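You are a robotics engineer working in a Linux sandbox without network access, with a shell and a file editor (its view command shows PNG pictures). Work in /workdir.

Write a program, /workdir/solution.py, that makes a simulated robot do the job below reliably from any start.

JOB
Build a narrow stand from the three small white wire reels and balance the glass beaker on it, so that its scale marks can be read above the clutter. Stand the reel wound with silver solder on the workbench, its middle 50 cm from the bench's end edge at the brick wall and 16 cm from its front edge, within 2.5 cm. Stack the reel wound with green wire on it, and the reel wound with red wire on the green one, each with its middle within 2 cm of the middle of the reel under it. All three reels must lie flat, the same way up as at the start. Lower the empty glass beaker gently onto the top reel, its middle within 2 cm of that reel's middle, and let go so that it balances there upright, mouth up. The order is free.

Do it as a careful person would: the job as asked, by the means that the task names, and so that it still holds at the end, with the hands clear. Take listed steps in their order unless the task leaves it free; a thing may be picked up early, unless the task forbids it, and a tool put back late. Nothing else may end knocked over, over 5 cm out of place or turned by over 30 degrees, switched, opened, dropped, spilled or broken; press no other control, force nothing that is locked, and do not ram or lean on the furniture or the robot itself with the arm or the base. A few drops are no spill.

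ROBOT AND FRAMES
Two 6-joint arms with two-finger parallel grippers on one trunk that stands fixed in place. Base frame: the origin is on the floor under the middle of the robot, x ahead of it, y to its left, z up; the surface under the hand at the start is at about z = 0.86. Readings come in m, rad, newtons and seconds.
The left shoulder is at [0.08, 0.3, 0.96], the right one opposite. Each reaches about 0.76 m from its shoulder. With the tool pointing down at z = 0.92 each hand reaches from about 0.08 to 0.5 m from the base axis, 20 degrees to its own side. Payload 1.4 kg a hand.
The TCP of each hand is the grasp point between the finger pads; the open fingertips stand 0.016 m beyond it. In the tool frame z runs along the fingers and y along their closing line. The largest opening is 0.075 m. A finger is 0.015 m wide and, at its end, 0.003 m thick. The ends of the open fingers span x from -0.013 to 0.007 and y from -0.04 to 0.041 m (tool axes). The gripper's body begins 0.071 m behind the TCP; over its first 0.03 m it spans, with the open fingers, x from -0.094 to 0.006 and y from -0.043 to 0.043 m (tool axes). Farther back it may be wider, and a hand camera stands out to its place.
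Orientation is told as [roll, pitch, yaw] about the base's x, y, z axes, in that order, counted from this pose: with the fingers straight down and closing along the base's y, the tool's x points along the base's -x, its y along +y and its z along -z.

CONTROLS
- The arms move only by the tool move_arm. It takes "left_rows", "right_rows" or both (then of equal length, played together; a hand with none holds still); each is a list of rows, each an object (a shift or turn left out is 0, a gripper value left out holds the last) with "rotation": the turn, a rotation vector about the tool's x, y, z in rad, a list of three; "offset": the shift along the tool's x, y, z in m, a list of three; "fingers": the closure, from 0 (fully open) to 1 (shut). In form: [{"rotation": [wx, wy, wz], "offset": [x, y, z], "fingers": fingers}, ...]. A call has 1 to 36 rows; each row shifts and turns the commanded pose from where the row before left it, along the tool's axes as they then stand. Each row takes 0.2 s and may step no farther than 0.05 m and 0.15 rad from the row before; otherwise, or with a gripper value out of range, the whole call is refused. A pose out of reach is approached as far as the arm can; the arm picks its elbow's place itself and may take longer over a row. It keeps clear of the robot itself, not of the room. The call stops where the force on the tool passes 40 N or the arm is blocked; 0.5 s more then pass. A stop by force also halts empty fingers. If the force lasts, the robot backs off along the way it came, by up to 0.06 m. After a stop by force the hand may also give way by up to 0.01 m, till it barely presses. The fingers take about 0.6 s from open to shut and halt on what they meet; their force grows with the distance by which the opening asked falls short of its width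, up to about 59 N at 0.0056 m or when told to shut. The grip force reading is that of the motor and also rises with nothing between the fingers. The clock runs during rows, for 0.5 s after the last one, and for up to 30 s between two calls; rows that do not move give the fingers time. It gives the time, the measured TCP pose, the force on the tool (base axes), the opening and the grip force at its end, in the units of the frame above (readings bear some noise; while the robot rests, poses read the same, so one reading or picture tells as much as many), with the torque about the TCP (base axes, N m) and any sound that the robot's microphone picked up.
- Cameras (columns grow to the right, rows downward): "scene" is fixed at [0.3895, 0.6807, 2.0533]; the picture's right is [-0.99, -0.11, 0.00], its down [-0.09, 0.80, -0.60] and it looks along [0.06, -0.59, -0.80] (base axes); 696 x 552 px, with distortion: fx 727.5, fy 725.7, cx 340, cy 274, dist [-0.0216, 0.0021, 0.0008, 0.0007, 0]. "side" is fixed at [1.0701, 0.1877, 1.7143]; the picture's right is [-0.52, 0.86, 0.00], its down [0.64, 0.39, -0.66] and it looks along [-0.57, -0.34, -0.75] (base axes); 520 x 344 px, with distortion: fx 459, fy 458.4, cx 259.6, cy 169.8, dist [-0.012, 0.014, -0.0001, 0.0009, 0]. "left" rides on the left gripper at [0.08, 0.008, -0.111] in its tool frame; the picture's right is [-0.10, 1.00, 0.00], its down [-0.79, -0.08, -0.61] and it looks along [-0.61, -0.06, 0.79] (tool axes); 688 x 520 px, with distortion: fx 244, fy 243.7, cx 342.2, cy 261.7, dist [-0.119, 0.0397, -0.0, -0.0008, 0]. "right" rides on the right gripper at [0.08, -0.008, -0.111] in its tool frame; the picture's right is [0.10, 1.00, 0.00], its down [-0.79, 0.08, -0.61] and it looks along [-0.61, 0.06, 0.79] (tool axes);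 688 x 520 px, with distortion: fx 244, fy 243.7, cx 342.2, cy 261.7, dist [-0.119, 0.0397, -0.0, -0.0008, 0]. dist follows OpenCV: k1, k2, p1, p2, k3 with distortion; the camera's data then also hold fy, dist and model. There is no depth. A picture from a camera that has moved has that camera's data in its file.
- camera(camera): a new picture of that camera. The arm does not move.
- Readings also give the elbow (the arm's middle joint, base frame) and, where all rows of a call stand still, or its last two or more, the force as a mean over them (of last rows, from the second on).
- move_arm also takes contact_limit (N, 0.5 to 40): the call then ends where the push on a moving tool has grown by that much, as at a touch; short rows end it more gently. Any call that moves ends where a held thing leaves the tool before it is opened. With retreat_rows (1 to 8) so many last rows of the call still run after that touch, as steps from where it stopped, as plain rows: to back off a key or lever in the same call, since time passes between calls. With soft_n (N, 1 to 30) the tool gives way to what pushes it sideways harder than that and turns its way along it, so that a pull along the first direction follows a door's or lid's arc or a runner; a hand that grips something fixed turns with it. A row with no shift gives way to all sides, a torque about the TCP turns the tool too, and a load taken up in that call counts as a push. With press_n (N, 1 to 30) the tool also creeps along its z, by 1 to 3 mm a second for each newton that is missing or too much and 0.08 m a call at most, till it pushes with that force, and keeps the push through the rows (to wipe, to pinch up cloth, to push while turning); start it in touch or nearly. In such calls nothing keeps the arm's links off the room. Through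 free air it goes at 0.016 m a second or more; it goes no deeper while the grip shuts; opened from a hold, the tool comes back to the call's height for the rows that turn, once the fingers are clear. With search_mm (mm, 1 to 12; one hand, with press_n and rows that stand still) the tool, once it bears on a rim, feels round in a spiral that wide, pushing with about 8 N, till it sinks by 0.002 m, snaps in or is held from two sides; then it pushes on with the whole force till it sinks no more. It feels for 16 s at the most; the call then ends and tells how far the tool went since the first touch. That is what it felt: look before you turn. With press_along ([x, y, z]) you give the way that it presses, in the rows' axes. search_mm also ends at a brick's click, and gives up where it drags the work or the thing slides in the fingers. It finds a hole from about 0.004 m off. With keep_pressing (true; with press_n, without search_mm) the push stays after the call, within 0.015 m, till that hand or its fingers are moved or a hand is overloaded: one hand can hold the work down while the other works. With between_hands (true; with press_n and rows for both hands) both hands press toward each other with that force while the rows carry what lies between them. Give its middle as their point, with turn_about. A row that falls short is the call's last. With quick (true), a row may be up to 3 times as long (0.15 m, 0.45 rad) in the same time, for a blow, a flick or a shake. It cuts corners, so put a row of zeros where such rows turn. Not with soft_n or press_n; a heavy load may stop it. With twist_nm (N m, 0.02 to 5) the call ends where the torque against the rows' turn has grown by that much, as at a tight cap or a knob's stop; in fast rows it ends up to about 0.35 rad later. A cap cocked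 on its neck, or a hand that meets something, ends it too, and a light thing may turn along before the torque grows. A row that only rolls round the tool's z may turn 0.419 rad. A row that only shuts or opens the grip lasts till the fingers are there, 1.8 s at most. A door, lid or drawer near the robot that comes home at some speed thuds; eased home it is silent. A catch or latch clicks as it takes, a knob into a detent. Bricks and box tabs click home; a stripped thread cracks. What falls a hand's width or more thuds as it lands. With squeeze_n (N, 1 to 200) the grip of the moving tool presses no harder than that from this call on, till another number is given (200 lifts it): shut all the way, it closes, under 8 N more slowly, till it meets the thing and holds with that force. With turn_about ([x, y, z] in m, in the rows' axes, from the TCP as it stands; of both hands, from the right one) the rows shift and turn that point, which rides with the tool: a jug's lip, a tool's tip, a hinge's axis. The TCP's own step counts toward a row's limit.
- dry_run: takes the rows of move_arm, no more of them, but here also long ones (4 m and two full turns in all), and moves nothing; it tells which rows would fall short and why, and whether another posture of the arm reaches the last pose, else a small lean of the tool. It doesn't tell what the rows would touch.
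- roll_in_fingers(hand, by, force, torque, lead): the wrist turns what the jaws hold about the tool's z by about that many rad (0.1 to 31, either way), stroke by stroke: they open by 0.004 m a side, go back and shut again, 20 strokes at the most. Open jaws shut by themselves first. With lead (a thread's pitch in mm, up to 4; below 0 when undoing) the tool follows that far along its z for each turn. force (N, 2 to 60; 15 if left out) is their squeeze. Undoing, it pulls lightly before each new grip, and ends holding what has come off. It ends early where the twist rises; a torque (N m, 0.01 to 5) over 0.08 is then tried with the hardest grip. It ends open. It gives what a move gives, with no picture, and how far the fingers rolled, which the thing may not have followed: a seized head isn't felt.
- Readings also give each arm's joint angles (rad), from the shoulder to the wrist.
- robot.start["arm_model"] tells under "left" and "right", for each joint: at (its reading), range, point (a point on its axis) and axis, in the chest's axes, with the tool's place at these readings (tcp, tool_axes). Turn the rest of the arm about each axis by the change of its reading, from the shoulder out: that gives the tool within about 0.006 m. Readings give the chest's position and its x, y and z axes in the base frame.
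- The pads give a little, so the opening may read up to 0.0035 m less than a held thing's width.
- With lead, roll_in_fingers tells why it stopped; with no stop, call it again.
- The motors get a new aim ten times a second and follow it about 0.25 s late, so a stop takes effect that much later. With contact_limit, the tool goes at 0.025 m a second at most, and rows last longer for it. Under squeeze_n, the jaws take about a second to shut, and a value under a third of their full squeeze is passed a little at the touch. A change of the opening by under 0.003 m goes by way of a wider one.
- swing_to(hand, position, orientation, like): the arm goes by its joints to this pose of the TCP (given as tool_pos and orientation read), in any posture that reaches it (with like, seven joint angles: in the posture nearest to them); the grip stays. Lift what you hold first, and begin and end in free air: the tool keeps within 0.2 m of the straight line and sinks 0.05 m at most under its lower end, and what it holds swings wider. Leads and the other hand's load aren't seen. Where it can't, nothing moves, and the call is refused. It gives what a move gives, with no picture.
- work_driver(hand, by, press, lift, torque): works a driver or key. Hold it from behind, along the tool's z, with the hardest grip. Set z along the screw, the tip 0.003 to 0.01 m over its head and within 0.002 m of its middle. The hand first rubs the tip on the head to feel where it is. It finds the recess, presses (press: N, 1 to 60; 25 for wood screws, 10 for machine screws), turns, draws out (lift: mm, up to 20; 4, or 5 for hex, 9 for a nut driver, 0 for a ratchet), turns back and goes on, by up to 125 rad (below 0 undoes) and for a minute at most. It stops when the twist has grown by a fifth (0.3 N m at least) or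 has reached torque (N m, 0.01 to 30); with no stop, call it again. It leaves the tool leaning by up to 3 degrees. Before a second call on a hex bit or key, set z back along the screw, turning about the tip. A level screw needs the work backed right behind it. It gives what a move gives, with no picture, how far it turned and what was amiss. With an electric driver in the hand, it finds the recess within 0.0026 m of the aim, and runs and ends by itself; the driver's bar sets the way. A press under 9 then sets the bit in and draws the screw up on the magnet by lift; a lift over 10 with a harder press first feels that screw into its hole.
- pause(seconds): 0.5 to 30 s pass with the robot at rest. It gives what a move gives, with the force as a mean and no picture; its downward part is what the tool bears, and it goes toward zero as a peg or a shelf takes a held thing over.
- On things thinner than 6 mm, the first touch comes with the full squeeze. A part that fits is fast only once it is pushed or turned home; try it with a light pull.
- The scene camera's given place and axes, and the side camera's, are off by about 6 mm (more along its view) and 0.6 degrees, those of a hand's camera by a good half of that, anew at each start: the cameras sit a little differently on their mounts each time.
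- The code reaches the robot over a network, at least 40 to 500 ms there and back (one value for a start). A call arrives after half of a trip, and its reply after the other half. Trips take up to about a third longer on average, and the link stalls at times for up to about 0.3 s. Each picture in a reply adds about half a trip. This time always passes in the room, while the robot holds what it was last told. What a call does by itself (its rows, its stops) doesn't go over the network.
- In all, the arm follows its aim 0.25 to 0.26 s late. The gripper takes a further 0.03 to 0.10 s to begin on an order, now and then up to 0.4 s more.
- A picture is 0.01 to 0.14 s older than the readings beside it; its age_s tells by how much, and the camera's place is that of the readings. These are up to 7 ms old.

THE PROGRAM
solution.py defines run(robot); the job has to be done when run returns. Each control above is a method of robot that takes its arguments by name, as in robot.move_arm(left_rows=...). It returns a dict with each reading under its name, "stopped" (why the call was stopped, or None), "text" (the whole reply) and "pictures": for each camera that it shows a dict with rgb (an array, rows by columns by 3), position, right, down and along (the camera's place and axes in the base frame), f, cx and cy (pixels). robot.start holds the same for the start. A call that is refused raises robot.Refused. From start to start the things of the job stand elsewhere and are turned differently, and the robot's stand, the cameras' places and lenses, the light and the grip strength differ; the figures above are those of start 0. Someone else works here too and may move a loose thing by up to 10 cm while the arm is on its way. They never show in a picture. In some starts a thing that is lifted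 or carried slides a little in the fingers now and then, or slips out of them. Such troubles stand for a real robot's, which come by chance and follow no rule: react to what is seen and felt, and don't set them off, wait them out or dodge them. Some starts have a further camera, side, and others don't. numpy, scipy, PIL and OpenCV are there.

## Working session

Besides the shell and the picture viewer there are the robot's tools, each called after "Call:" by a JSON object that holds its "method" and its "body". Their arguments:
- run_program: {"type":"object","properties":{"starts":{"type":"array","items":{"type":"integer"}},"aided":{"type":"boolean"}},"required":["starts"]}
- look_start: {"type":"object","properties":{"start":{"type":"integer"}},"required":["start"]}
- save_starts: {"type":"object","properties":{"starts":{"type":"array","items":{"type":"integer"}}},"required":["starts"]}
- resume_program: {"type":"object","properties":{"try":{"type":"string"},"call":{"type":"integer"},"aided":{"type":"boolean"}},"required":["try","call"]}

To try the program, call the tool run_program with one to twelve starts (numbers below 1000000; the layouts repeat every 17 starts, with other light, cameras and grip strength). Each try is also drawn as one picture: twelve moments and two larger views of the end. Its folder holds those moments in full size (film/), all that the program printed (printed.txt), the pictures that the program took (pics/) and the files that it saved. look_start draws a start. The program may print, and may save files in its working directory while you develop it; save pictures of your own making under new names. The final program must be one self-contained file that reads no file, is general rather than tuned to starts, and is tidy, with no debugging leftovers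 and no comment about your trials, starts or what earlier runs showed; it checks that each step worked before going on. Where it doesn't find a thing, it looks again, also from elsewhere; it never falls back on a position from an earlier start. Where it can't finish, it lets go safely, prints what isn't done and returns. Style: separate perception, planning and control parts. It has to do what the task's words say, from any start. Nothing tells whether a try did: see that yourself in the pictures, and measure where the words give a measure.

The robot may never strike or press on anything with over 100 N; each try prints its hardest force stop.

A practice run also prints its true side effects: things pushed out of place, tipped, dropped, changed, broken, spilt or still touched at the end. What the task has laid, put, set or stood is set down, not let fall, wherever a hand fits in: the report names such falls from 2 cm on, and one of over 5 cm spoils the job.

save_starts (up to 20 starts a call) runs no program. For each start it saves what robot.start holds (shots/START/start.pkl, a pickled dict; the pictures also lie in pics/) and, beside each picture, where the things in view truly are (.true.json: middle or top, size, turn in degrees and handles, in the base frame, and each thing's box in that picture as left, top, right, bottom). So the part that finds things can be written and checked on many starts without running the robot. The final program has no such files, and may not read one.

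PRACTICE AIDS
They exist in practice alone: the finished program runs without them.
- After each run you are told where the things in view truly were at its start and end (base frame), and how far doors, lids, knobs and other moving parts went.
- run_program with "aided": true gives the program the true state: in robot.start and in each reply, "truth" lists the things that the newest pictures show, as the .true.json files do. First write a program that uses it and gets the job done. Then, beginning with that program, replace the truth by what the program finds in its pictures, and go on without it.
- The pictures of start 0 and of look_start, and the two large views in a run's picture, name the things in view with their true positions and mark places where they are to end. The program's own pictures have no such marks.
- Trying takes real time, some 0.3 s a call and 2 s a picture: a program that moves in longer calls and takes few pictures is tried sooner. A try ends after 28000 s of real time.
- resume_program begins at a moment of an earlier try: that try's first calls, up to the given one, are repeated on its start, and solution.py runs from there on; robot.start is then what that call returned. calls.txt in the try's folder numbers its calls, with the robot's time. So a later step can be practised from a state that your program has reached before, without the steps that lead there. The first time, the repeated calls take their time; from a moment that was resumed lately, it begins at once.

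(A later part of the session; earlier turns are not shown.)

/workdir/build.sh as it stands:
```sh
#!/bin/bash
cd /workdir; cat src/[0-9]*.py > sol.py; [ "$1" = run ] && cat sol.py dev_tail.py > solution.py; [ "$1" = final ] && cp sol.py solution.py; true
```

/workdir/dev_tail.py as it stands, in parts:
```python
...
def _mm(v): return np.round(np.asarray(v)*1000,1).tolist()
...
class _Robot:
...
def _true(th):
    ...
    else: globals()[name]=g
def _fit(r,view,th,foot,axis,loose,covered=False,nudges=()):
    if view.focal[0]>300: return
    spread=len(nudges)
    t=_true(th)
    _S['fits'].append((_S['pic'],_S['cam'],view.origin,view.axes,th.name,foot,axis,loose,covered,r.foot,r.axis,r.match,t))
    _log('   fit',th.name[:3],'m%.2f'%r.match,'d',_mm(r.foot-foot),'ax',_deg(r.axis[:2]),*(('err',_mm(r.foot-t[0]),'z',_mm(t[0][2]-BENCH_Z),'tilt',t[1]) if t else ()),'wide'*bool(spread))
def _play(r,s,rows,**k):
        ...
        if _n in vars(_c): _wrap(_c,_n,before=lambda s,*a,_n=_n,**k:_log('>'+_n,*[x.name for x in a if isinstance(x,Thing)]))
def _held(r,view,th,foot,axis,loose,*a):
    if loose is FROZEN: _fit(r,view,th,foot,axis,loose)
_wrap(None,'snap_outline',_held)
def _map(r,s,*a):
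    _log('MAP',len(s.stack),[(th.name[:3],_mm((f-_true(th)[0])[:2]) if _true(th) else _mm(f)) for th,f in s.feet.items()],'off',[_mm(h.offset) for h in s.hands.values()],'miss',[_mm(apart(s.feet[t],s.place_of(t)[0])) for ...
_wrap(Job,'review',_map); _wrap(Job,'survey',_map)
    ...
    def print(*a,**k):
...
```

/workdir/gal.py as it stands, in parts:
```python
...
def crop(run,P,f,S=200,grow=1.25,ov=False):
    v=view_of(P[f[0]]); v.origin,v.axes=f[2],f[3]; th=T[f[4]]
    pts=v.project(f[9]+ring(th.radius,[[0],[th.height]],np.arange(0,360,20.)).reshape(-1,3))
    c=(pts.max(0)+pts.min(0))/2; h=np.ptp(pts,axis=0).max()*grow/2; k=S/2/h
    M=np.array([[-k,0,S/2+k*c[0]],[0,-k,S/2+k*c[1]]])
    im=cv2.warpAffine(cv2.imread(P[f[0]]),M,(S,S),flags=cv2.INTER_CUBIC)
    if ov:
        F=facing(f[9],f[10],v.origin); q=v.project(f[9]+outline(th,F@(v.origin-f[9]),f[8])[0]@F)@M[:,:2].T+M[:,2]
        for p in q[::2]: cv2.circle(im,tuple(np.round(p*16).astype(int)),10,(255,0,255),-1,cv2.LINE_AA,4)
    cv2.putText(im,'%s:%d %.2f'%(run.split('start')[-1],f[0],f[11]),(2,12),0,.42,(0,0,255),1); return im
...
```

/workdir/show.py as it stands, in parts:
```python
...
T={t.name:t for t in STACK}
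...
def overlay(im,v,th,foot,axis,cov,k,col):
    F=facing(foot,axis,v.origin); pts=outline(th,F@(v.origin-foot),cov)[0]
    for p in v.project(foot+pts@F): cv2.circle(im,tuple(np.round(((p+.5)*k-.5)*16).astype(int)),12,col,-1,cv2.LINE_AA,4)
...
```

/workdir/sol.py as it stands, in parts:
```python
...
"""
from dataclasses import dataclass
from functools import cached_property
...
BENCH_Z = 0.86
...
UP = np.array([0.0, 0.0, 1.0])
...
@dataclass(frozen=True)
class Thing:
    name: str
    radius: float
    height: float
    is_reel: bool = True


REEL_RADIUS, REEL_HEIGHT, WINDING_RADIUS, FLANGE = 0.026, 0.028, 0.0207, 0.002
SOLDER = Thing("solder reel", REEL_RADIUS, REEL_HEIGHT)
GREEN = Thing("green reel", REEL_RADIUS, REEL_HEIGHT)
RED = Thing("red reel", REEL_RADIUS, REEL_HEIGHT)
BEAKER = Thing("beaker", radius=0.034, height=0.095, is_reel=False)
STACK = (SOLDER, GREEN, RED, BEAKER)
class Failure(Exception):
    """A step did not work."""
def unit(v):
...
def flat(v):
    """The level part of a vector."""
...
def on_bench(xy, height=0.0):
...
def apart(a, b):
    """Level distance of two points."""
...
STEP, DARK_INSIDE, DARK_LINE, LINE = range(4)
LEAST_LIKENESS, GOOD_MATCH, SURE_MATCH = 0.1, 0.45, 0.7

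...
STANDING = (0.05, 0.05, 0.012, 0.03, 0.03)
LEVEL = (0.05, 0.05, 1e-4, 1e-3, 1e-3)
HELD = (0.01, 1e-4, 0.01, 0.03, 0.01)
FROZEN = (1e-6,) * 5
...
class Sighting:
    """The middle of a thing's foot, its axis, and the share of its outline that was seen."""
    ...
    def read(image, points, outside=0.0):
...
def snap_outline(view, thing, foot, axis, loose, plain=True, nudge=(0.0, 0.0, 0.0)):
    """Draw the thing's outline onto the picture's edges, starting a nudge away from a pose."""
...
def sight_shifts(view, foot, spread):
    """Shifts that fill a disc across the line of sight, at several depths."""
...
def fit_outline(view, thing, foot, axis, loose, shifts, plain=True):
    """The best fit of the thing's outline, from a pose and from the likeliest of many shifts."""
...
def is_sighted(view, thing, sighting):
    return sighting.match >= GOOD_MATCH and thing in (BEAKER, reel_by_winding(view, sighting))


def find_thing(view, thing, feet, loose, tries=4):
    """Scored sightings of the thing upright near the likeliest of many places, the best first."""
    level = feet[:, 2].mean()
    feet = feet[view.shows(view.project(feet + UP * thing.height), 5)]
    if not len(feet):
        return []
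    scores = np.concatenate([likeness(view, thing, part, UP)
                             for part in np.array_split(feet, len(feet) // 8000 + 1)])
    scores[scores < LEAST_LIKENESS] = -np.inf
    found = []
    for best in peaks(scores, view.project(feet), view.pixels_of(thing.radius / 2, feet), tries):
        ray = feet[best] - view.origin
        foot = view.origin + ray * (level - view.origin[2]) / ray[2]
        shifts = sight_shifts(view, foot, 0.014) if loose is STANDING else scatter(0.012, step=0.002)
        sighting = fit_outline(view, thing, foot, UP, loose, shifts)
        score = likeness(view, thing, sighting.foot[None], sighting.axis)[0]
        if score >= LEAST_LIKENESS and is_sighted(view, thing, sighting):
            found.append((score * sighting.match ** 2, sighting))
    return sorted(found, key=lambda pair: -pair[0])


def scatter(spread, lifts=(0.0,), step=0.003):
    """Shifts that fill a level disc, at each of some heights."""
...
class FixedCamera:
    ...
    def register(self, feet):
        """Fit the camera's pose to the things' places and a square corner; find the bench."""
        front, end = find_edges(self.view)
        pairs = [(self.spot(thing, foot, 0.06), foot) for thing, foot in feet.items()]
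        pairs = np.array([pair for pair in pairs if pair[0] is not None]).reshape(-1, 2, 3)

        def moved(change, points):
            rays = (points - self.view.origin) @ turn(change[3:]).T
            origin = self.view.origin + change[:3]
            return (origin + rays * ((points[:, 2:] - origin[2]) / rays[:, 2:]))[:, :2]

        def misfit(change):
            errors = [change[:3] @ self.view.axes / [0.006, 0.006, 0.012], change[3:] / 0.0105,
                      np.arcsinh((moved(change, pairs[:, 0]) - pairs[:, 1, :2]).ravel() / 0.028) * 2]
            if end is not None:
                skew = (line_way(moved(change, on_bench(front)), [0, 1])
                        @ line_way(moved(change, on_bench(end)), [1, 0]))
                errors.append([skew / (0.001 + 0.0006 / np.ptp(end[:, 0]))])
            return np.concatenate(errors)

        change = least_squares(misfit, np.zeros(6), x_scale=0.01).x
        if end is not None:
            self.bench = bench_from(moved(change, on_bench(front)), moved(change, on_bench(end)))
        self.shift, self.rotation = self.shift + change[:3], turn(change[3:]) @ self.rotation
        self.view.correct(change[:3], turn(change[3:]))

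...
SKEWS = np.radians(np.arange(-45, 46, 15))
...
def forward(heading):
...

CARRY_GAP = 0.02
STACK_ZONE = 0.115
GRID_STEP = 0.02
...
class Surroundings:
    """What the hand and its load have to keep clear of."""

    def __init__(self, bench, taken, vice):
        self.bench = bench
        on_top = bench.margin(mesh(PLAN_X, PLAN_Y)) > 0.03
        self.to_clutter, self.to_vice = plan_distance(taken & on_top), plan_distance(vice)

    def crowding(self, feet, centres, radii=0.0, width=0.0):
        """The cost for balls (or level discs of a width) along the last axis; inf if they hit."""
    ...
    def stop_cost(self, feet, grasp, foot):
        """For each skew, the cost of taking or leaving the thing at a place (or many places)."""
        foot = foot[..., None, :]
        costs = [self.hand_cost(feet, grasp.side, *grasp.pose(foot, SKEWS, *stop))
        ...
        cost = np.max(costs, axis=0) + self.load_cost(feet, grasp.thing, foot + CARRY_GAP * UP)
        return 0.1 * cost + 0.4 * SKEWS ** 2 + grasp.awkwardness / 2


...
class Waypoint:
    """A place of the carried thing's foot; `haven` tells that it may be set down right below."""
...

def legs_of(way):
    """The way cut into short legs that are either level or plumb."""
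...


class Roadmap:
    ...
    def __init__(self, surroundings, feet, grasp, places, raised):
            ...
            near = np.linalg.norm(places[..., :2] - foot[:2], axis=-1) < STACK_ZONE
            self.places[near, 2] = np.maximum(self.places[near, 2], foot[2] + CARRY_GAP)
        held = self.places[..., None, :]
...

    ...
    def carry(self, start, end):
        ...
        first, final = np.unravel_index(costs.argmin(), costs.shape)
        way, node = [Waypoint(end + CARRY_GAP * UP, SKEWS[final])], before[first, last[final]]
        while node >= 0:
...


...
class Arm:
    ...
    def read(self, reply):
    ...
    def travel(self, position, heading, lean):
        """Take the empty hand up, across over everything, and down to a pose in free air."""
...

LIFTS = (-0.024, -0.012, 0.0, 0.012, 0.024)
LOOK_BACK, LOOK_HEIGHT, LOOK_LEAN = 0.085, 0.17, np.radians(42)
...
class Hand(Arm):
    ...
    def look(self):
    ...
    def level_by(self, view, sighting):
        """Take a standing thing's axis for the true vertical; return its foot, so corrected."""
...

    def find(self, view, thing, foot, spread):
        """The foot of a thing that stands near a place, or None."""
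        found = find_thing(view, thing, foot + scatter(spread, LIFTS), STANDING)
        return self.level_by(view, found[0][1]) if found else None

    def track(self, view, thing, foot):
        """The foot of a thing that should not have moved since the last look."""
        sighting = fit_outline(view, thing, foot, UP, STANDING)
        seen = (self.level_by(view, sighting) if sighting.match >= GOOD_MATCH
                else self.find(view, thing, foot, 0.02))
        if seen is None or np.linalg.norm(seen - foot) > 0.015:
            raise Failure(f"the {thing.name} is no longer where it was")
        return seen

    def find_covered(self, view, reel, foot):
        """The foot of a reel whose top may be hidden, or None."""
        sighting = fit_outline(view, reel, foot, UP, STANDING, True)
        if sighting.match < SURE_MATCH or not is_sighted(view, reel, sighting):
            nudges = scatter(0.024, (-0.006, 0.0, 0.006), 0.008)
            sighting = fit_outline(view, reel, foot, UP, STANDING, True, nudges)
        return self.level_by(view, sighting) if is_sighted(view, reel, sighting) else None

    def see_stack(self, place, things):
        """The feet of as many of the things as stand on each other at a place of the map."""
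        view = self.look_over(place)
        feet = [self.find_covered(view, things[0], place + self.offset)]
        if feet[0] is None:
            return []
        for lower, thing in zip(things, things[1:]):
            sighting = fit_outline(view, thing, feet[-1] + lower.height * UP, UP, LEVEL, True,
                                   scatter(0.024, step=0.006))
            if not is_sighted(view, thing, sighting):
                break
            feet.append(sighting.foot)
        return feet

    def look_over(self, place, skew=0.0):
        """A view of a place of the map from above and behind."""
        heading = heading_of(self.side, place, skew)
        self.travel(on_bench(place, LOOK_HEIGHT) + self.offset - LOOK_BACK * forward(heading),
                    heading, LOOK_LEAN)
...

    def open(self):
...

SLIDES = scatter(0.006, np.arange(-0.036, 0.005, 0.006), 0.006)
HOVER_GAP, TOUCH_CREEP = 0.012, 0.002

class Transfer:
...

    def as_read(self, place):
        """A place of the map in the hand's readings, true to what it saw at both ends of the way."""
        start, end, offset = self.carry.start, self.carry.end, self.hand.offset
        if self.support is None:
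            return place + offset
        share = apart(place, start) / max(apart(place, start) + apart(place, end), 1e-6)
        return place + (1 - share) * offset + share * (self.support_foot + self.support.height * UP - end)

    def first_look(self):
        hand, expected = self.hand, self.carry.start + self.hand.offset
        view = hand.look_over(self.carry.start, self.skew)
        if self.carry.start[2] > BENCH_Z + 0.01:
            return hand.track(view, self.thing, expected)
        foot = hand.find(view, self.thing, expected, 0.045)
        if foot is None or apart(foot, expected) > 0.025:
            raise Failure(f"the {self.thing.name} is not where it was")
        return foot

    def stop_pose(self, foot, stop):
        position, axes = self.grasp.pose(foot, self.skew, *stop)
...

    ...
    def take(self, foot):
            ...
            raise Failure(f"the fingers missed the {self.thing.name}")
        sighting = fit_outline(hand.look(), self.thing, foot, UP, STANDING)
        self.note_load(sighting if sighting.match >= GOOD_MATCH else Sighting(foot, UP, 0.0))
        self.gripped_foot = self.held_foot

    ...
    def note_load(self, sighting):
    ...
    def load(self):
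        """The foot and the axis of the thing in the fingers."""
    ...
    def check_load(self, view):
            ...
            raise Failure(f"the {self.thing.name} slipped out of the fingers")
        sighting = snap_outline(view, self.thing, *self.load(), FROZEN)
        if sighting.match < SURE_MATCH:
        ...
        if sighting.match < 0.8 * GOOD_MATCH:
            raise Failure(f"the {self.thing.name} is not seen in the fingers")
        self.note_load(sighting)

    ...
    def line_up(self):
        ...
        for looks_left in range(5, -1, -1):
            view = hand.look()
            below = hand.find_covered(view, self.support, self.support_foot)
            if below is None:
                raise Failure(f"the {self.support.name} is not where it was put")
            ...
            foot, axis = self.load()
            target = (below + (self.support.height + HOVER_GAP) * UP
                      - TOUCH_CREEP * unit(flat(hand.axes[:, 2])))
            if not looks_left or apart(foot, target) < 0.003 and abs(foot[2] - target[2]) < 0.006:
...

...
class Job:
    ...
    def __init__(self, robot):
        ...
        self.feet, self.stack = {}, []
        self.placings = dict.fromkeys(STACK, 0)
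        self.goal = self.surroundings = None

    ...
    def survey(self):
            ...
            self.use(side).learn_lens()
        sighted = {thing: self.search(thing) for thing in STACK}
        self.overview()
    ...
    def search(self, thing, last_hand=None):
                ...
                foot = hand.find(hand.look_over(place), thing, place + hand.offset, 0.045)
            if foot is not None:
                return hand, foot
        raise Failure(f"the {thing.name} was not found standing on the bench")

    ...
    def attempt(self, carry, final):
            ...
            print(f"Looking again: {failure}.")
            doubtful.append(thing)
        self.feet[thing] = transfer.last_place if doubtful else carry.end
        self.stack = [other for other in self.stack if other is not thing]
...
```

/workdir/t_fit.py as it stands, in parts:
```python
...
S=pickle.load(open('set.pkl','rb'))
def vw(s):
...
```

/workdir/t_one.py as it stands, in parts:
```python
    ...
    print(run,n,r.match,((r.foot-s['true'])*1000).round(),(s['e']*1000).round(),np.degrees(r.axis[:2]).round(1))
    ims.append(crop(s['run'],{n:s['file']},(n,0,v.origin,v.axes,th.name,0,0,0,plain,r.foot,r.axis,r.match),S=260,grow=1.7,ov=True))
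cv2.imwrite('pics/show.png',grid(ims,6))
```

View /workdir/pics/show.png

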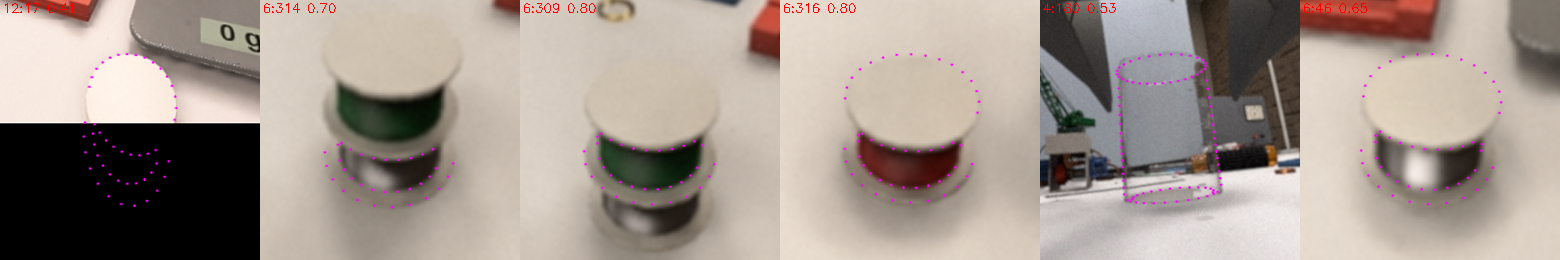

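```bash
cd /workdir; export OMP_NUM_THREADS=1 OPENBLAS_NUM_THREADS=1; cat > ed.py <<'E'
def sub(f,a,b):
    f='/workdir/'+f; s=open(f).read(); assert s.count(a)==1,(f,s.count(a),a); open(f,'w').write(s.replace(a,b))
def between(f,a,b,new):
    f='/workdir/'+f; s=open(f).read(); i=s.index(a); j=s.index(b,i) if b else len(s); open(f,'w').write(s[:i]+new+s[j:])
E
python - <<'E'
from ed import *
sub('src/00_head.py','''    is_reel: bool = True

''','''    is_reel: bool = True
    good_match: float = 0.6

''')
sub('src/00_head.py','is_reel=False)','is_reel=False, good_match=0.48)')
sub('src/00_head.py','''class Thing:
''','''class Thing:
    """A round thing, and the share of its outline that a hand's camera usually sees at least."""
''')
f='src/12_things.py'
sub(f,'LEAST_LIKENESS, GOOD_MATCH, SURE_MATCH = 0.1, 0.45, 0.7','LEAST_LIKENESS, LEAST_MATCH = 0.1, 0.45')
sub(f,'sighting.match >= GOOD_MATCH','sighting.match >= LEAST_MATCH')
f='src/31_hand.py'
sub(f,'LIFTS = (-0.024, -0.012, 0.0, 0.012, 0.024)','LIFTS = (-0.015, 0.0, 0.015)')
between(f,'    def find(self','    def look_over','''    def find(self, view, thing, foot, spread):
        """The foot of a thing that stands somewhere around a place, or None."""
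        for _, sighting in find_thing(view, thing, foot + scatter(spread, LIFTS), STANDING):
            if sighting.match >= thing.good_match:
                return self.level_by(view, sighting)
        return None

    def locate(self, view, thing, foot, spread, plain=True):
        """The foot of a thing that stands close to where it is expected, or None."""
        sighting = fit_outline(view, thing, foot, UP, STANDING, sight_shifts(view, foot, spread), plain)
        if sighting.match < thing.good_match or not is_sighted(view, thing, sighting):
            return None
        return self.level_by(view, sighting)

    def track(self, view, thing, foot):
        """The foot of a thing that should not have moved since the last look."""
        sighting = fit_outline(view, thing, foot, UP, STANDING, sight_shifts(view, foot, 0.012))
        if sighting.match >= 0.88 * thing.good_match:
            seen = self.level_by(view, sighting)
            if np.linalg.norm(seen - foot) < 0.02:
                return seen
        raise Failure(f"the {thing.name} is no longer where it was")

    def see_stack(self, place, things):
        """The feet of as many of the things as stand on each other at a place of the map."""
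        view = self.look_over(place + 0.05 * (BEAKER in things) * UP)
        reels, feet = [thing for thing in things if thing.is_reel], []
        for count in range(len(reels), 0, -1):
            feet = feet or self.see_reels(view, reels[:count], place + self.offset)
        if len(reels) == len(feet) < len(things):
            beaker = level_sighting(view, BEAKER, feet[-1] + REEL_HEIGHT * UP)
            feet += [] if beaker is None else [beaker]
        return feet

    def see_reels(self, view, reels, base):
        """The feet of a pile of reels, read from its top down; none if that top isn't up there."""
        expected = base + (len(reels) - 1) * REEL_HEIGHT * UP
        feet = [self.locate(view, reels[-1], expected, 0.035)]
        if feet[0] is None or apart(feet[0], expected) > 0.05:
            return []
        for reel in reels[-2::-1]:
            below = feet[0] - REEL_HEIGHT * UP
            seen = level_sighting(view, reel, below)
            if seen is None and abs(feet[-1][2] - expected[2]) > 0.4 * REEL_HEIGHT:
                return []
            feet.insert(0, below if seen is None else seen)
        return feet

''')
sub(f,'''        self.travel(on_bench(place, LOOK_HEIGHT) + self.offset - LOOK_BACK * forward(heading),''','''        self.travel(place + LOOK_HEIGHT * UP + self.offset - LOOK_BACK * forward(heading),''')
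sub('src/12_things.py','def find_thing(','''def level_sighting(view, thing, foot):
    """The foot of a stacked thing whose height is known, or None."""
    sighting = fit_outline(view, thing, foot, UP, LEVEL, scatter(0.024, step=0.002), plain=False)
    return sighting.foot if is_sighted(view, thing, sighting) else None


def find_thing(''')
f='src/32_transfer.py'
sub(f,'SLIDES = scatter(0.006, np.arange(-0.036, 0.005, 0.006), 0.006)','SLIDES = scatter(0.009, np.arange(-0.036, 0.006, 0.0015))')
sub(f,'HOVER_GAP, TOUCH_CREEP = 0.012, 0.002','HOVER_GAP = 0.012')
sub(f,'''            target = (below + (self.support.height + HOVER_GAP) * UP
                      - TOUCH_CREEP * unit(flat(hand.axes[:, 2])))''','''            target = below + (self.support.height + HOVER_GAP) * UP''')
between(f,'    def as_read','    def stop_pose','''    def as_read(self, place):
        """A place of the map in the hand's readings, true to what it saw at both ends of the way."""
        start, end, first = self.carry.start, self.carry.end, self.hand.offset
        if self.support is None:
            return place + first
        last = self.support_foot + self.support.height * UP - end
        last[2] = max(last[2], first[2] - 0.004)
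        share = apart(place, start) / max(apart(place, start) + apart(place, end), 1e-6)
        return place + (1 - share) * first + share * last

    def first_look(self):
        hand, start = self.hand, self.carry.start
        view, expected = hand.look_over(on_bench(start), self.skew), start + hand.offset
        foot = hand.locate(view, self.thing, expected, 0.03)
        if foot is None or apart(foot, expected) > 0.028:
            raise Failure(f"the {self.thing.name} is not where it was")
        return foot

''')
sub(f,'''        sighting = fit_outline(hand.look(), self.thing, foot, UP, STANDING)
        self.note_load(sighting if sighting.match >= GOOD_MATCH else Sighting(foot, UP, 0.0))''','''        view = hand.look()
        sighting = fit_outline(view, self.thing, foot, UP, STANDING, scatter(0.006, step=0.001))
        self.note_load(sighting if sighting.match >= LEAST_MATCH else Sighting(foot, UP, 0.0))''')
between(f,'        sighting = snap_outline(view, self.thing, *self.load(), FROZEN)','            raise Failure(f"the {self.thing.name} is not seen','''        plain = self.thing.is_reel
        unmoved = snap_outline(view, self.thing, *self.load(), FROZEN, plain)
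        slid = fit_outline(view, self.thing, *self.load(), HELD, SLIDES, plain)
        sighting = slid if slid.match > unmoved.match + 0.1 else unmoved
        if sighting.match < 0.8 * LEAST_MATCH:
''')
sub(f,'below = hand.find_covered(view, self.support, self.support_foot)','below = hand.locate(view, self.support, self.support_foot, 0.02, plain=False)')
f='src/21_routes.py'
sub(f,'CARRY_GAP = 0.02\n','CARRY_GAP, STACK_GAP = 0.02, 0.028\n')
sub(f,'''            self.places[near, 2] = np.maximum(self.places[near, 2], foot[2] + CARRY_GAP)''','''            self.places[near, 2] = np.maximum(self.places[near, 2], above(foot)[2])''')
sub(f,'Waypoint(end + CARRY_GAP * UP, SKEWS[final])','Waypoint(above(end), SKEWS[final])')
sub(f,'def legs_of(way):','''def above(foot):
    """Where a carried thing passes over a resting place."""
    return foot + (STACK_GAP if foot[2] > BENCH_Z + 0.01 else CARRY_GAP) * UP


def legs_of(way):''')
sub(f,'''        self.bench = bench
''','''        self.bench, self.setbacks = bench, Counter()
''')
sub(f,'''    """What the hand and its load have to keep clear of."""''','''    """What the hand and its load have to keep clear of, and how often each grasp has failed."""''')
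sub(f,'+ grasp.awkwardness / 2','+ grasp.awkwardness / 2 + 0.03 * self.setbacks[grasp] ** 3')
sub('src/00_head.py','from dataclasses','from collections import Counter\nfrom dataclasses')
f='src/40_job.py'
sub(f,'self.placings = dict.fromkeys(STACK, 0)','self.placings = Counter()')
sub(f,'''            doubtful.append(thing)
''','''            self.surroundings.setbacks[carry.grasp] += 1
            doubtful.append(thing)
''')
sub(f,'''            if foot is not None:
                return hand, foot''','''            if foot is not None:
                hand.offset[2] = foot[2] - BENCH_Z
                return hand, foot''')
sub(f,'for thing in STACK}','for thing in (GREEN, SOLDER, RED, BEAKER)}')
f='dev_tail.py'
sub(f,'def _fit(r,view,th,foot,axis,loose,covered=False,nudges=()):','def _fit(r,view,th,foot,axis,loose,shifts=None,plain=True):')
sub(f,'    spread=len(nudges)\n','    covered=not plain\n')
sub(f,"'wide'*bool(spread))","'H'*(loose is HELD)+'F'*(loose is FROZEN)+'L'*(loose is LEVEL))")
sub(f,'''def _held(r,view,th,foot,axis,loose,*a):
    if loose is FROZEN: _fit(r,view,th,foot,axis,loose)''','''def _held(r,view,th,foot,axis,loose,plain=True,*a):
    if loose is FROZEN: _fit(r,view,th,foot,axis,loose,None,plain)''')
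sub(f,"for t in s.stack])","for t in s.stack],'true',[_mm((_true(t)[0]-_true(b)[0])[:2]) for b,t in zip(s.stack,s.stack[1:]) if _true(t)])")
sub('show.py','F@(v.origin-foot),cov)','F@(v.origin-foot),not cov)')
sub('gal.py',',f[8])[0]',',not f[8])[0]')
sub('t_one.py','0,0,0,plain,','0,0,0,not plain,')
E
./build.sh run; grep -n "GOOD_MATCH\|SURE_MATCH\|find_covered" sol.py; cat > t_held.py <<'E'
from t_fit import *
def one(i):
    s=S[i]; rs=np.random.RandomState(i); v=vw(s); th=T[s['name']]
    ref=s['foot']; p=ref+[0,0,rs.uniform(0,.03)]+unit(flat(ref-v.origin))*rs.uniform(-.004,.004)
    u=snap_outline(v,th,p,s['axis'],FROZEN,th.is_reel); u0=snap_outline(v,th,ref,s['axis'],FROZEN,th.is_reel)
    r=fit_outline(v,th,p,s['axis'],HELD,SLIDES,th.is_reel)
    return i,r.match,np.linalg.norm(r.foot-ref),u.match*(p[2]-ref[2]>.005),u0.match
if __name__=='__main__':
    from multiprocessing import Pool
    I=[i for i,s in enumerate(S) if s['held'] and s['tilt']<5 and s['true'][2]>.863 and np.linalg.norm(s['foot']-s['true']-s['e'])<.01]
    with Pool(2) as p: R=np.array(p.map(one,I))
    np.set_printoptions(suppress=True,precision=2)
    for n in T:
        r=R[[S[int(i)]['name']==n for i in R[:,0]]]
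        print(n,len(r),'match',np.percentile(r[:,1],[0,5,50]),'err',np.percentile(r[:,2]*1000,[50,95,100]),'wrong frozen',np.percentile(r[:,3],[50,95,100]),'right frozen',np.percentile(r[:,4],[0,5,50]),'min gain',(r[:,1]-r[:,3]).min().round(2))
        print('   ',[(S[int(x[0])]['run'][6:],S[int(x[0])]['n'],round(float(x[1]),2),round(float(x[4]),2),round(x[2]*1000)) for x in r if x[2]>.005])
E
python t_held.py
```

```text
solder reel 34 match [0.75 0.79 0.84] err [0.09 0.36 0.88] wrong frozen [0.27 0.37 0.4 ] right frozen [0.72 0.78 0.84] min gain 0.46
    []
green reel 73 match [0.83 0.84 0.87] err [0.11 0.36 0.73] wrong frozen [0.2  0.35 0.41] right frozen [0.74 0.82 0.87] min gain 0.46
    []
red reel 78 match [0.72 0.76 0.86] err [0.09 1.28 4.33] wrong frozen [0.21 0.4  0.45] right frozen [0.7  0.73 0.86] min gain 0.39
    []
beaker 74 match [0.5  0.54 0.63] err [ 1.37  5.29 11.01] wrong frozen [0.25 0.32 0.34] right frozen [0.49 0.5  0.59] min gain 0.23
    [('08_start7', 177, 0.55, 0.49, 9), ('08_start7', 181, 0.6, 0.49, 5), ('08_start7', 182, 0.6, 0.49, 5), ('09_start1', 284, 0.63, 0.56, 5), ('09_start15', 235, 0.63, 0.54, 11), ('09_start4', 201, 0.58, 0.51, 5), ('10_start12', 271, 0.57, 0.54, 5)]
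```

```bash
cd /workdir; sed -i 's/unmoved.match + 0.1 else/unmoved.match + 0.15 else/' src/32_transfer.py; ./build.sh run; python -m pyflakes sol.py 2>&1 | head; cat > sm.sh <<'E'
#!/bin/bash
for r in "$@"; do echo "== $r"; grep -E "PLAN|PRINT|REPLY|Traceback" $r/log.txt | sed -e 's/, /,/g' -e 's/\.[0-9]\([],]\)/\1/g' | cut -c1-130; grep MAP $r/log.txt | tail -1 | sed -e 's/, /,/g'; done
E
chmod +x sm.sh
```

```text
python3.13: No module named pyflakes
```

Call:
{"method": "run_program", "body": {"starts": [3,16,6,0,2,5], "aided": true}}

```text
start 3: the program ran to its end; ended at 354 s after 278 calls; force stops 0; side effects: none; picture: runs/011_start3/film.png
truly, at the start (base frame, m): solder reel middle [0.594, -0.329, 0.874], turned 50.0 degrees; workbench right end top [0.58, -0.32, 0.86], turned -90.0 degrees; green wire reel middle [0.504, -0.323, 0.874], turned 135.0 degrees; red wire reel middle [0.526, 0.039, 0.874], turned -177.0 degrees; lab beaker middle [0.692, 0.07, 0.907], turned 163.0 degrees; vice jaw middle [0.345, -0.52, 0.93], slid to 0.0 (shut 0.0, open 0.08); vice screw bar middle [0.27, -0.52, 0.906], turned to 0.0 degrees (shut 0.0, open 200.0); parts scale tare button middle [0.679, -0.415, 0.879], slid to -0.0 (shut 0.0, open 0.002); hook down button middle [0.692, 0.42, 0.903], slid to -0.0 (shut 0.0, open 0.003); control cable middle [0.717, 0.323, 0.863]; hook up button middle [0.692, 0.45, 0.903], slid to -0.0 (shut 0.0, open 0.003); cell tester middle [0.715, -0.195, 0.871], turned -90.0 degrees; test button middle [0.735, -0.222, 0.884], slid to -0.0 (shut 0.0, open 0.003); speed dial middle [0.727, 0.425, 0.907], turned to -0.0 degrees (shut -60.0, open 60.0); swing right button middle [0.692, 0.494, 0.903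], slid to -0.0 (shut 0.0, open 0.003); crane controller middle [0.708, 0.472, 0.88], turned -90.0 degrees
truly, at the end (base frame, m): solder reel middle [0.551, -0.152, 0.874], turned 70.0 degrees; workbench right end top [0.58, -0.32, 0.86], turned -90.0 degrees; green wire reel middle [0.549, -0.153, 0.902], turned 165.0 degrees; red wire reel middle [0.551, -0.156, 0.93], turned 163.0 degrees; lab beaker middle [0.551, -0.158, 0.991], turned 129.0 degrees; vice jaw middle [0.345, -0.52, 0.93], slid to 0.0 (shut 0.0, open 0.08); vice screw bar middle [0.27, -0.52, 0.906], turned to 0.0 degrees (shut 0.0, open 200.0); hook down button middle [0.692, 0.42, 0.903], slid to -0.0 (shut 0.0, open 0.003); parts scale tare button middle [0.679, -0.415, 0.879], slid to -0.0 (shut 0.0, open 0.002); hook up button middle [0.692, 0.45, 0.903], slid to -0.0 (shut 0.0, open 0.003)
truly, parts that move: vice jaw slides from 0 (shut) to 80 (open) mm: 0 at the start, 0 to 0 on the way, 0 at the end; vice screw bar turns from 0 (shut) to 200 (open) degrees: 0 at the start, 0 to 0 on the way, 0 at the end; parts scale tare button slides from 0 (shut) to 2 (open) mm: -0 at the start, -0 to -0 on the way, -0 at the end; hook down button slides from 0 (shut) to 3 (open) mm: -0 at the start, -0 to -0 on the way, -0 at the end; hook up button slides from 0 (shut) to 3 (open) mm: -0 at the start, -0 to -0 on the way, -0 at the end; test button slides from 0 (shut) to 3 (open) mm: -0 at the start, -0 to -0 on the way, -0 at the end; speed dial turns from -60 (shut) to 60 (open) degrees: -0 at the start, -0 to -0 on the way, -0 at the end; swing right button slides from 0 (shut) to 3 (open) mm: -0 at the start, -0 to -0 on the way, -0 at the end
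Looking again: the green reel is no longer where it was.
Done: the three reels are stacked and the beaker stands on them.
calls 278 time 353.1 cpu 59

start 16: the program ran to its end; ended at 449 s after 296 calls; force stops 0; side effects: none; picture: runs/011_start16/film.png
truly, at the start (base frame, m): solder reel middle [0.597, -0.324, 0.874], turned 170.0 degrees; workbench right end top [0.58, -0.32, 0.86], turned -90.0 degrees; green wire reel middle [0.494, -0.295, 0.874], turned -57.0 degrees; red wire reel middle [0.51, 0.088, 0.874], turned -3.0 degrees; lab beaker middle [0.535, 0.003, 0.907], turned -94.0 degrees; vice jaw middle [0.345, -0.52, 0.93], slid to 0.0 (shut 0.0, open 0.08); vice screw bar middle [0.27, -0.52, 0.906], turned to 0.0 degrees (shut 0.0, open 200.0); parts scale tare button middle [0.679, -0.415, 0.879], slid to -0.0 (shut 0.0, open 0.002); hook down button middle [0.692, 0.42, 0.903], slid to -0.0 (shut 0.0, open 0.003); control cable middle [0.717, 0.323, 0.863]; hook up button middle [0.692, 0.45, 0.903], slid to -0.0 (shut 0.0, open 0.003); cell tester middle [0.715, -0.195, 0.871], turned -90.0 degrees; test button middle [0.735, -0.222, 0.884], slid to -0.0 (shut 0.0, open 0.003); swing right button middle [0.692, 0.494, 0.903], slid to -0.0 (shut 0.0, open 0.003); speed dial middle [0.727, 0.425, 0.907], turned to -0.0 degrees (shut -60.0, open 60.0); crane controller middle [0.708, 0.472, 0.88], turned -90.0 degrees
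truly, at the end (base frame, m): solder reel middle [0.554, -0.149, 0.874], turned -171.0 degrees; workbench right end top [0.58, -0.32, 0.86], turned -90.0 degrees; green wire reel middle [0.557, -0.147, 0.902], turned -41.0 degrees; red wire reel middle [0.558, -0.15, 0.93], turned -31.0 degrees; lab beaker middle [0.561, -0.148, 0.991], turned -114.0 degrees; vice jaw middle [0.345, -0.52, 0.93], slid to 0.0 (shut 0.0, open 0.08); vice screw bar middle [0.27, -0.52, 0.906], turned to 0.0 degrees (shut 0.0, open 200.0); parts scale tare button middle [0.679, -0.415, 0.879], slid to -0.0 (shut 0.0, open 0.002); hook down button middle [0.692, 0.42, 0.903], slid to -0.0 (shut 0.0, open 0.003)
truly, parts that move: vice jaw slides from 0 (shut) to 80 (open) mm: 0 at the start, 0 to 0 on the way, 0 at the end; vice screw bar turns from 0 (shut) to 200 (open) degrees: 0 at the start, 0 to 0 on the way, 0 at the end; parts scale tare button slides from 0 (shut) to 2 (open) mm: -0 at the start, -0 to -0 on the way, -0 at the end; hook down button slides from 0 (shut) to 3 (open) mm: -0 at the start, -0 to -0 on the way, -0 at the end; hook up button slides from 0 (shut) to 3 (open) mm: -0 at the start, -0 to -0 on the way, -0 at the end; test button slides from 0 (shut) to 3 (open) mm: -0 at the start, -0 to -0 on the way, -0 at the end; swing right button slides from 0 (shut) to 3 (open) mm: -0 at the start, -0 to -0 on the way, -0 at the end; speed dial turns from -60 (shut) to 60 (open) degrees: -0 at the start, -0 to -0 on the way, -0 at the end
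Looking again: the red reel is no longer where it was.
Done: the three reels are stacked and the beaker stands on them.
calls 296 time 447.7 cpu 67

start 6: the program ran to its end; ended at 101 s after 44 calls; force stops 0; side effects: none; picture: runs/011_start6/film.png
truly, at the start (base frame, m): solder reel middle [0.638, -0.201, 0.874], turned -11.0 degrees; workbench right end top [0.63, -0.22, 0.86], turned -90.0 degrees; green wire reel middle [0.548, -0.217, 0.874], turned -44.0 degrees; red wire reel middle [0.548, 0.112, 0.874], turned -172.0 degrees; lab beaker middle [0.598, 0.256, 0.907], turned -145.0 degrees; vice jaw middle [0.395, -0.42, 0.93], slid to 0.0 (shut 0.0, open 0.08); vice screw bar middle [0.32, -0.42, 0.906], turned to 0.0 degrees (shut 0.0, open 200.0); parts scale tare button middle [0.729, -0.315, 0.879], slid to -0.0 (shut 0.0, open 0.002); control cable middle [0.767, 0.423, 0.863]; cell tester middle [0.765, -0.095, 0.871], turned -90.0 degrees; connector box middle [0.802, 0.341, 0.88], turned -85.0 degrees; hook down button middle [0.742, 0.52, 0.903], slid to -0.0 (shut 0.0, open 0.003); test button middle [0.785, -0.122, 0.884], slid to -0.0 (shut 0.0, open 0.003); copper wire coil middle [0.753, 0.082, 0.862], turned 90.0 degrees; brass wire coil middle [0.73, 0.044, 0.862], turned 130.0 degrees; hook up button middle [0.742, 0.55, 0.903], slid to -0.0 (shut 0.0, open 0.003)
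truly, at the end (base frame, m): solder reel middle [0.682, -0.157, 0.874], turned -9.0 degrees; workbench right end top [0.63, -0.22, 0.86], turned -90.0 degrees; green wire reel middle [0.548, -0.217, 0.874], turned -44.0 degrees; red wire reel middle [0.548, 0.112, 0.874], turned -172.0 degrees; lab beaker middle [0.598, 0.256, 0.907], turned -145.0 degrees; vice screw bar middle [0.32, -0.42, 0.906], turned to 0.0 degrees (shut 0.0, open 200.0); vice jaw middle [0.395, -0.42, 0.93], slid to 0.0 (shut 0.0, open 0.08)
truly, parts that move: vice jaw slides from 0 (shut) to 80 (open) mm: 0 at the start, 0 to 0 on the way, 0 at the end; vice screw bar turns from 0 (shut) to 200 (open) degrees: 0 at the start, 0 to 0 on the way, 0 at the end; parts scale tare button slides from 0 (shut) to 2 (open) mm: -0 at the start, -0 to -0 on the way, -0 at the end; hook down button slides from 0 (shut) to 3 (open) mm: -0 at the start, -0 to -0 on the way, -0 at the end; test button slides from 0 (shut) to 3 (open) mm: -0 at the start, -0 to -0 on the way, -0 at the end; hook up button slides from 0 (shut) to 3 (open) mm: -0 at the start, -0 to -0 on the way, -0 at the end; hoist line slides from -44 (shut) to 69 (open) mm: 0 at the start, 0 to 0 on the way, 0 at the end; crane boom turns from 0 (shut) to 360 (open) degrees: -0 at the start, -0 to -0 on the way, -0 at the end
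Looking again: the solder reel is no longer where it was.
Stopped: no hand can bring the solder reel to its place. Not in place: solder reel, green reel, red reel, beaker.
calls 44 time 101.2 cpu 45

start 0: the program ran to its end; ended at 338 s after 280 calls; force stops 0; side effects: none; picture: runs/011_start0/film.png
truly, at the start (base frame, m): solder reel middle [0.589, -0.263, 0.874], turned 95.0 degrees; workbench right end top [0.58, -0.27, 0.86], turned -90.0 degrees; green wire reel middle [0.509, -0.265, 0.874], turned 23.0 degrees; red wire reel middle [0.53, 0.087, 0.874], turned 154.0 degrees; lab beaker middle [0.63, 0.143, 0.907], turned -177.0 degrees; vice jaw middle [0.345, -0.47, 0.93], slid to 0.0 (shut 0.0, open 0.08); vice screw bar middle [0.27, -0.47, 0.906], turned to 0.0 degrees (shut 0.0, open 200.0); parts scale tare button middle [0.679, -0.365, 0.879], slid to -0.0 (shut 0.0, open 0.002); control cable middle [0.717, 0.373, 0.863]; hook down button middle [0.692, 0.47, 0.903], slid to -0.0 (shut 0.0, open 0.003); cell tester middle [0.715, -0.145, 0.871], turned -90.0 degrees; connector box middle [0.752, 0.291, 0.88], turned -85.0 degrees; test button middle [0.735, -0.172, 0.884], slid to -0.0 (shut 0.0, open 0.003); hook up button middle [0.692, 0.5, 0.903], slid to -0.0 (shut 0.0, open 0.003); parts scale middle [0.765, -0.31, 0.869], turned -90.0 degrees; speed dial middle [0.727, 0.475, 0.907], turned to -0.0 degrees (shut -60.0, open 60.0)
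truly, at the end (base frame, m): solder reel middle [0.553, -0.093, 0.874], turned 110.0 degrees; workbench right end top [0.58, -0.27, 0.86], turned -90.0 degrees; green wire reel middle [0.554, -0.094, 0.902], turned 40.0 degrees; red wire reel middle [0.558, -0.093, 0.93], turned 136.0 degrees; lab beaker middle [0.565, -0.1, 0.991], turned 158.0 degrees; vice jaw middle [0.345, -0.47, 0.93], slid to 0.0 (shut 0.0, open 0.08); vice screw bar middle [0.27, -0.47, 0.906], turned to 0.0 degrees (shut 0.0, open 200.0); parts scale tare button middle [0.679, -0.365, 0.879], slid to -0.0 (shut 0.0, open 0.002)
truly, parts that move: vice jaw slides from 0 (shut) to 80 (open) mm: 0 at the start, 0 to 0 on the way, 0 at the end; vice screw bar turns from 0 (shut) to 200 (open) degrees: 0 at the start, 0 to 0 on the way, 0 at the end; parts scale tare button slides from 0 (shut) to 2 (open) mm: -0 at the start, -0 to -0 on the way, -0 at the end; hook down button slides from 0 (shut) to 3 (open) mm: -0 at the start, -0 to -0 on the way, -0 at the end; test button slides from 0 (shut) to 3 (open) mm: -0 at the start, -0 to -0 on the way, -0 at the end; hook up button slides from 0 (shut) to 3 (open) mm: -0 at the start, -0 to -0 on the way, -0 at the end; speed dial turns from -60 (shut) to 60 (open) degrees: -0 at the start, -0 to -0 on the way, -0 at the end; crane boom turns from 0 (shut) to 360 (open) degrees: -0 at the start, -0 to -0 on the way, -0 at the end
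Looking again: the green reel is no longer where it was.
Done: the three reels are stacked and the beaker stands on them.
calls 280 time 337.2 cpu 62

start 2: the program ran to its end; ended at 508 s after 343 calls; force stops 0; side effects: none; picture: runs/011_start2/film.png
truly, at the start (base frame, m): solder reel middle [0.63, -0.232, 0.874], turned 174.0 degrees; workbench right end top [0.63, -0.27, 0.86], turned -90.0 degrees; green wire reel middle [0.539, -0.206, 0.874], turned 30.0 degrees; red wire reel middle [0.557, 0.089, 0.874], turned -121.0 degrees; lab beaker middle [0.658, 0.159, 0.907], turned -116.0 degrees; vice jaw middle [0.395, -0.47, 0.93], slid to 0.0 (shut 0.0, open 0.08); vice screw bar middle [0.32, -0.47, 0.906], turned to 0.0 degrees (shut 0.0, open 200.0); parts scale tare button middle [0.729, -0.365, 0.879], slid to -0.0 (shut 0.0, open 0.002); control cable middle [0.767, 0.373, 0.863]; hook down button middle [0.742, 0.47, 0.903], slid to -0.0 (shut 0.0, open 0.003); hook up button middle [0.742, 0.5, 0.903], slid to -0.0 (shut 0.0, open 0.003); connector box middle [0.802, 0.291, 0.88], turned -85.0 degrees; cell tester middle [0.765, -0.145, 0.871], turned -90.0 degrees; test button middle [0.785, -0.172, 0.884], slid to -0.0 (shut 0.0, open 0.003); parts scale middle [0.815, -0.31, 0.869], turned -90.0 degrees; speed dial middle [0.777, 0.475, 0.907], turned to -0.0 degrees (shut -60.0, open 60.0)
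truly, at the end (base frame, m): solder reel middle [0.603, -0.097, 0.874], turned -173.0 degrees; workbench right end top [0.63, -0.27, 0.86], turned -90.0 degrees; green wire reel middle [0.604, -0.095, 0.902], turned 39.0 degrees; red wire reel middle [0.607, -0.094, 0.93], turned -139.0 degrees; lab beaker middle [0.617, -0.091, 0.991], turned -144.0 degrees; vice screw bar middle [0.32, -0.47, 0.906], turned to 0.0 degrees (shut 0.0, open 200.0); vice jaw middle [0.395, -0.47, 0.93], slid to 0.0 (shut 0.0, open 0.08)
truly, parts that move: vice jaw slides from 0 (shut) to 80 (open) mm: 0 at the start, 0 to 0 on the way, 0 at the end; vice screw bar turns from 0 (shut) to 200 (open) degrees: 0 at the start, 0 to 0 on the way, 0 at the end; parts scale tare button slides from 0 (shut) to 2 (open) mm: -0 at the start, -0 to -0 on the way, -0 at the end; hook down button slides from 0 (shut) to 3 (open) mm: -0 at the start, -0 to -0 on the way, -0 at the end; hook up button slides from 0 (shut) to 3 (open) mm: -0 at the start, -0 to -0 on the way, -0 at the end; test button slides from 0 (shut) to 3 (open) mm: -0 at the start, -0 to -0 on the way, -0 at the end; speed dial turns from -60 (shut) to 60 (open) degrees: -0 at the start, -0 to -0 on the way, -0 at the end; crane hook turns from -100 (shut) to 100 (open) degrees: -0 at the start, -0 to -0 on the way, -0 at the end
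Looking again: the beaker is not where it was.
Done: the three reels are stacked and the beaker stands on them.
calls 343 time 507.2 cpu 71

start 5: the program ran to its end; ended at 299 s after 234 calls; force stops 0; side effects: none; picture: runs/011_start5/film.png
truly, at the start (base frame, m): solder reel middle [0.596, -0.225, 0.874], turned -131.0 degrees; workbench right end top [0.58, -0.27, 0.86], turned -90.0 degrees; green wire reel middle [0.497, -0.247, 0.874], turned -37.0 degrees; red wire reel middle [0.477, 0.05, 0.874], turned 83.0 degrees; lab beaker middle [0.54, 0.159, 0.907], turned -62.0 degrees; vice jaw middle [0.345, -0.47, 0.93], slid to 0.0 (shut 0.0, open 0.08); vice screw bar middle [0.27, -0.47, 0.906], turned to 0.0 degrees (shut 0.0, open 200.0); parts scale tare button middle [0.679, -0.365, 0.879], slid to -0.0 (shut 0.0, open 0.002); control cable middle [0.717, 0.373, 0.863]; hook down button middle [0.692, 0.47, 0.903], slid to -0.0 (shut 0.0, open 0.003); connector box middle [0.752, 0.291, 0.88], turned -85.0 degrees; cell tester middle [0.715, -0.145, 0.871], turned -90.0 degrees; hook up button middle [0.692, 0.5, 0.903], slid to -0.0 (shut 0.0, open 0.003); test button middle [0.735, -0.172, 0.884], slid to -0.0 (shut 0.0, open 0.003); parts scale middle [0.765, -0.31, 0.869], turned -90.0 degrees; speed dial middle [0.727, 0.475, 0.907], turned to -0.0 degrees (shut -60.0, open 60.0)
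truly, at the end (base frame, m): solder reel middle [0.554, -0.104, 0.874], turned -117.0 degrees; workbench right end top [0.58, -0.27, 0.86], turned -90.0 degrees; green wire reel middle [0.554, -0.101, 0.902], turned -22.0 degrees; red wire reel middle [0.554, -0.102, 0.93], turned 63.0 degrees; lab beaker middle [0.559, -0.1, 0.991], turned -87.0 degrees; vice jaw middle [0.345, -0.47, 0.93], slid to 0.0 (shut 0.0, open 0.08); vice screw bar middle [0.27, -0.47, 0.906], turned to 0.0 degrees (shut 0.0, open 200.0); parts scale tare button middle [0.679, -0.365, 0.879], slid to -0.0 (shut 0.0, open 0.002); hook down button middle [0.692, 0.47, 0.903], slid to -0.0 (shut 0.0, open 0.003)
truly, parts that move: vice jaw slides from 0 (shut) to 80 (open) mm: 0 at the start, 0 to 0 on the way, 0 at the end; vice screw bar turns from 0 (shut) to 200 (open) degrees: 0 at the start, 0 to 0 on the way, 0 at the end; parts scale tare button slides from 0 (shut) to 2 (open) mm: -0 at the start, -0 to -0 on the way, -0 at the end; hook down button slides from 0 (shut) to 3 (open) mm: -0 at the start, -0 to -0 on the way, -0 at the end; hook up button slides from 0 (shut) to 3 (open) mm: -0 at the start, -0 to -0 on the way, -0 at the end; test button slides from 0 (shut) to 3 (open) mm: -0 at the start, -0 to -0 on the way, -0 at the end; speed dial turns from -60 (shut) to 60 (open) degrees: -0 at the start, -0 to -0 on the way, -0 at the end; crane hook turns from -100 (shut) to 100 (open) degrees: -0 at the start, -0 to -0 on the way, -0 at the end
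Done: the three reels are stacked and the beaker stands on them.
calls 234 time 297.9 cpu 50
```

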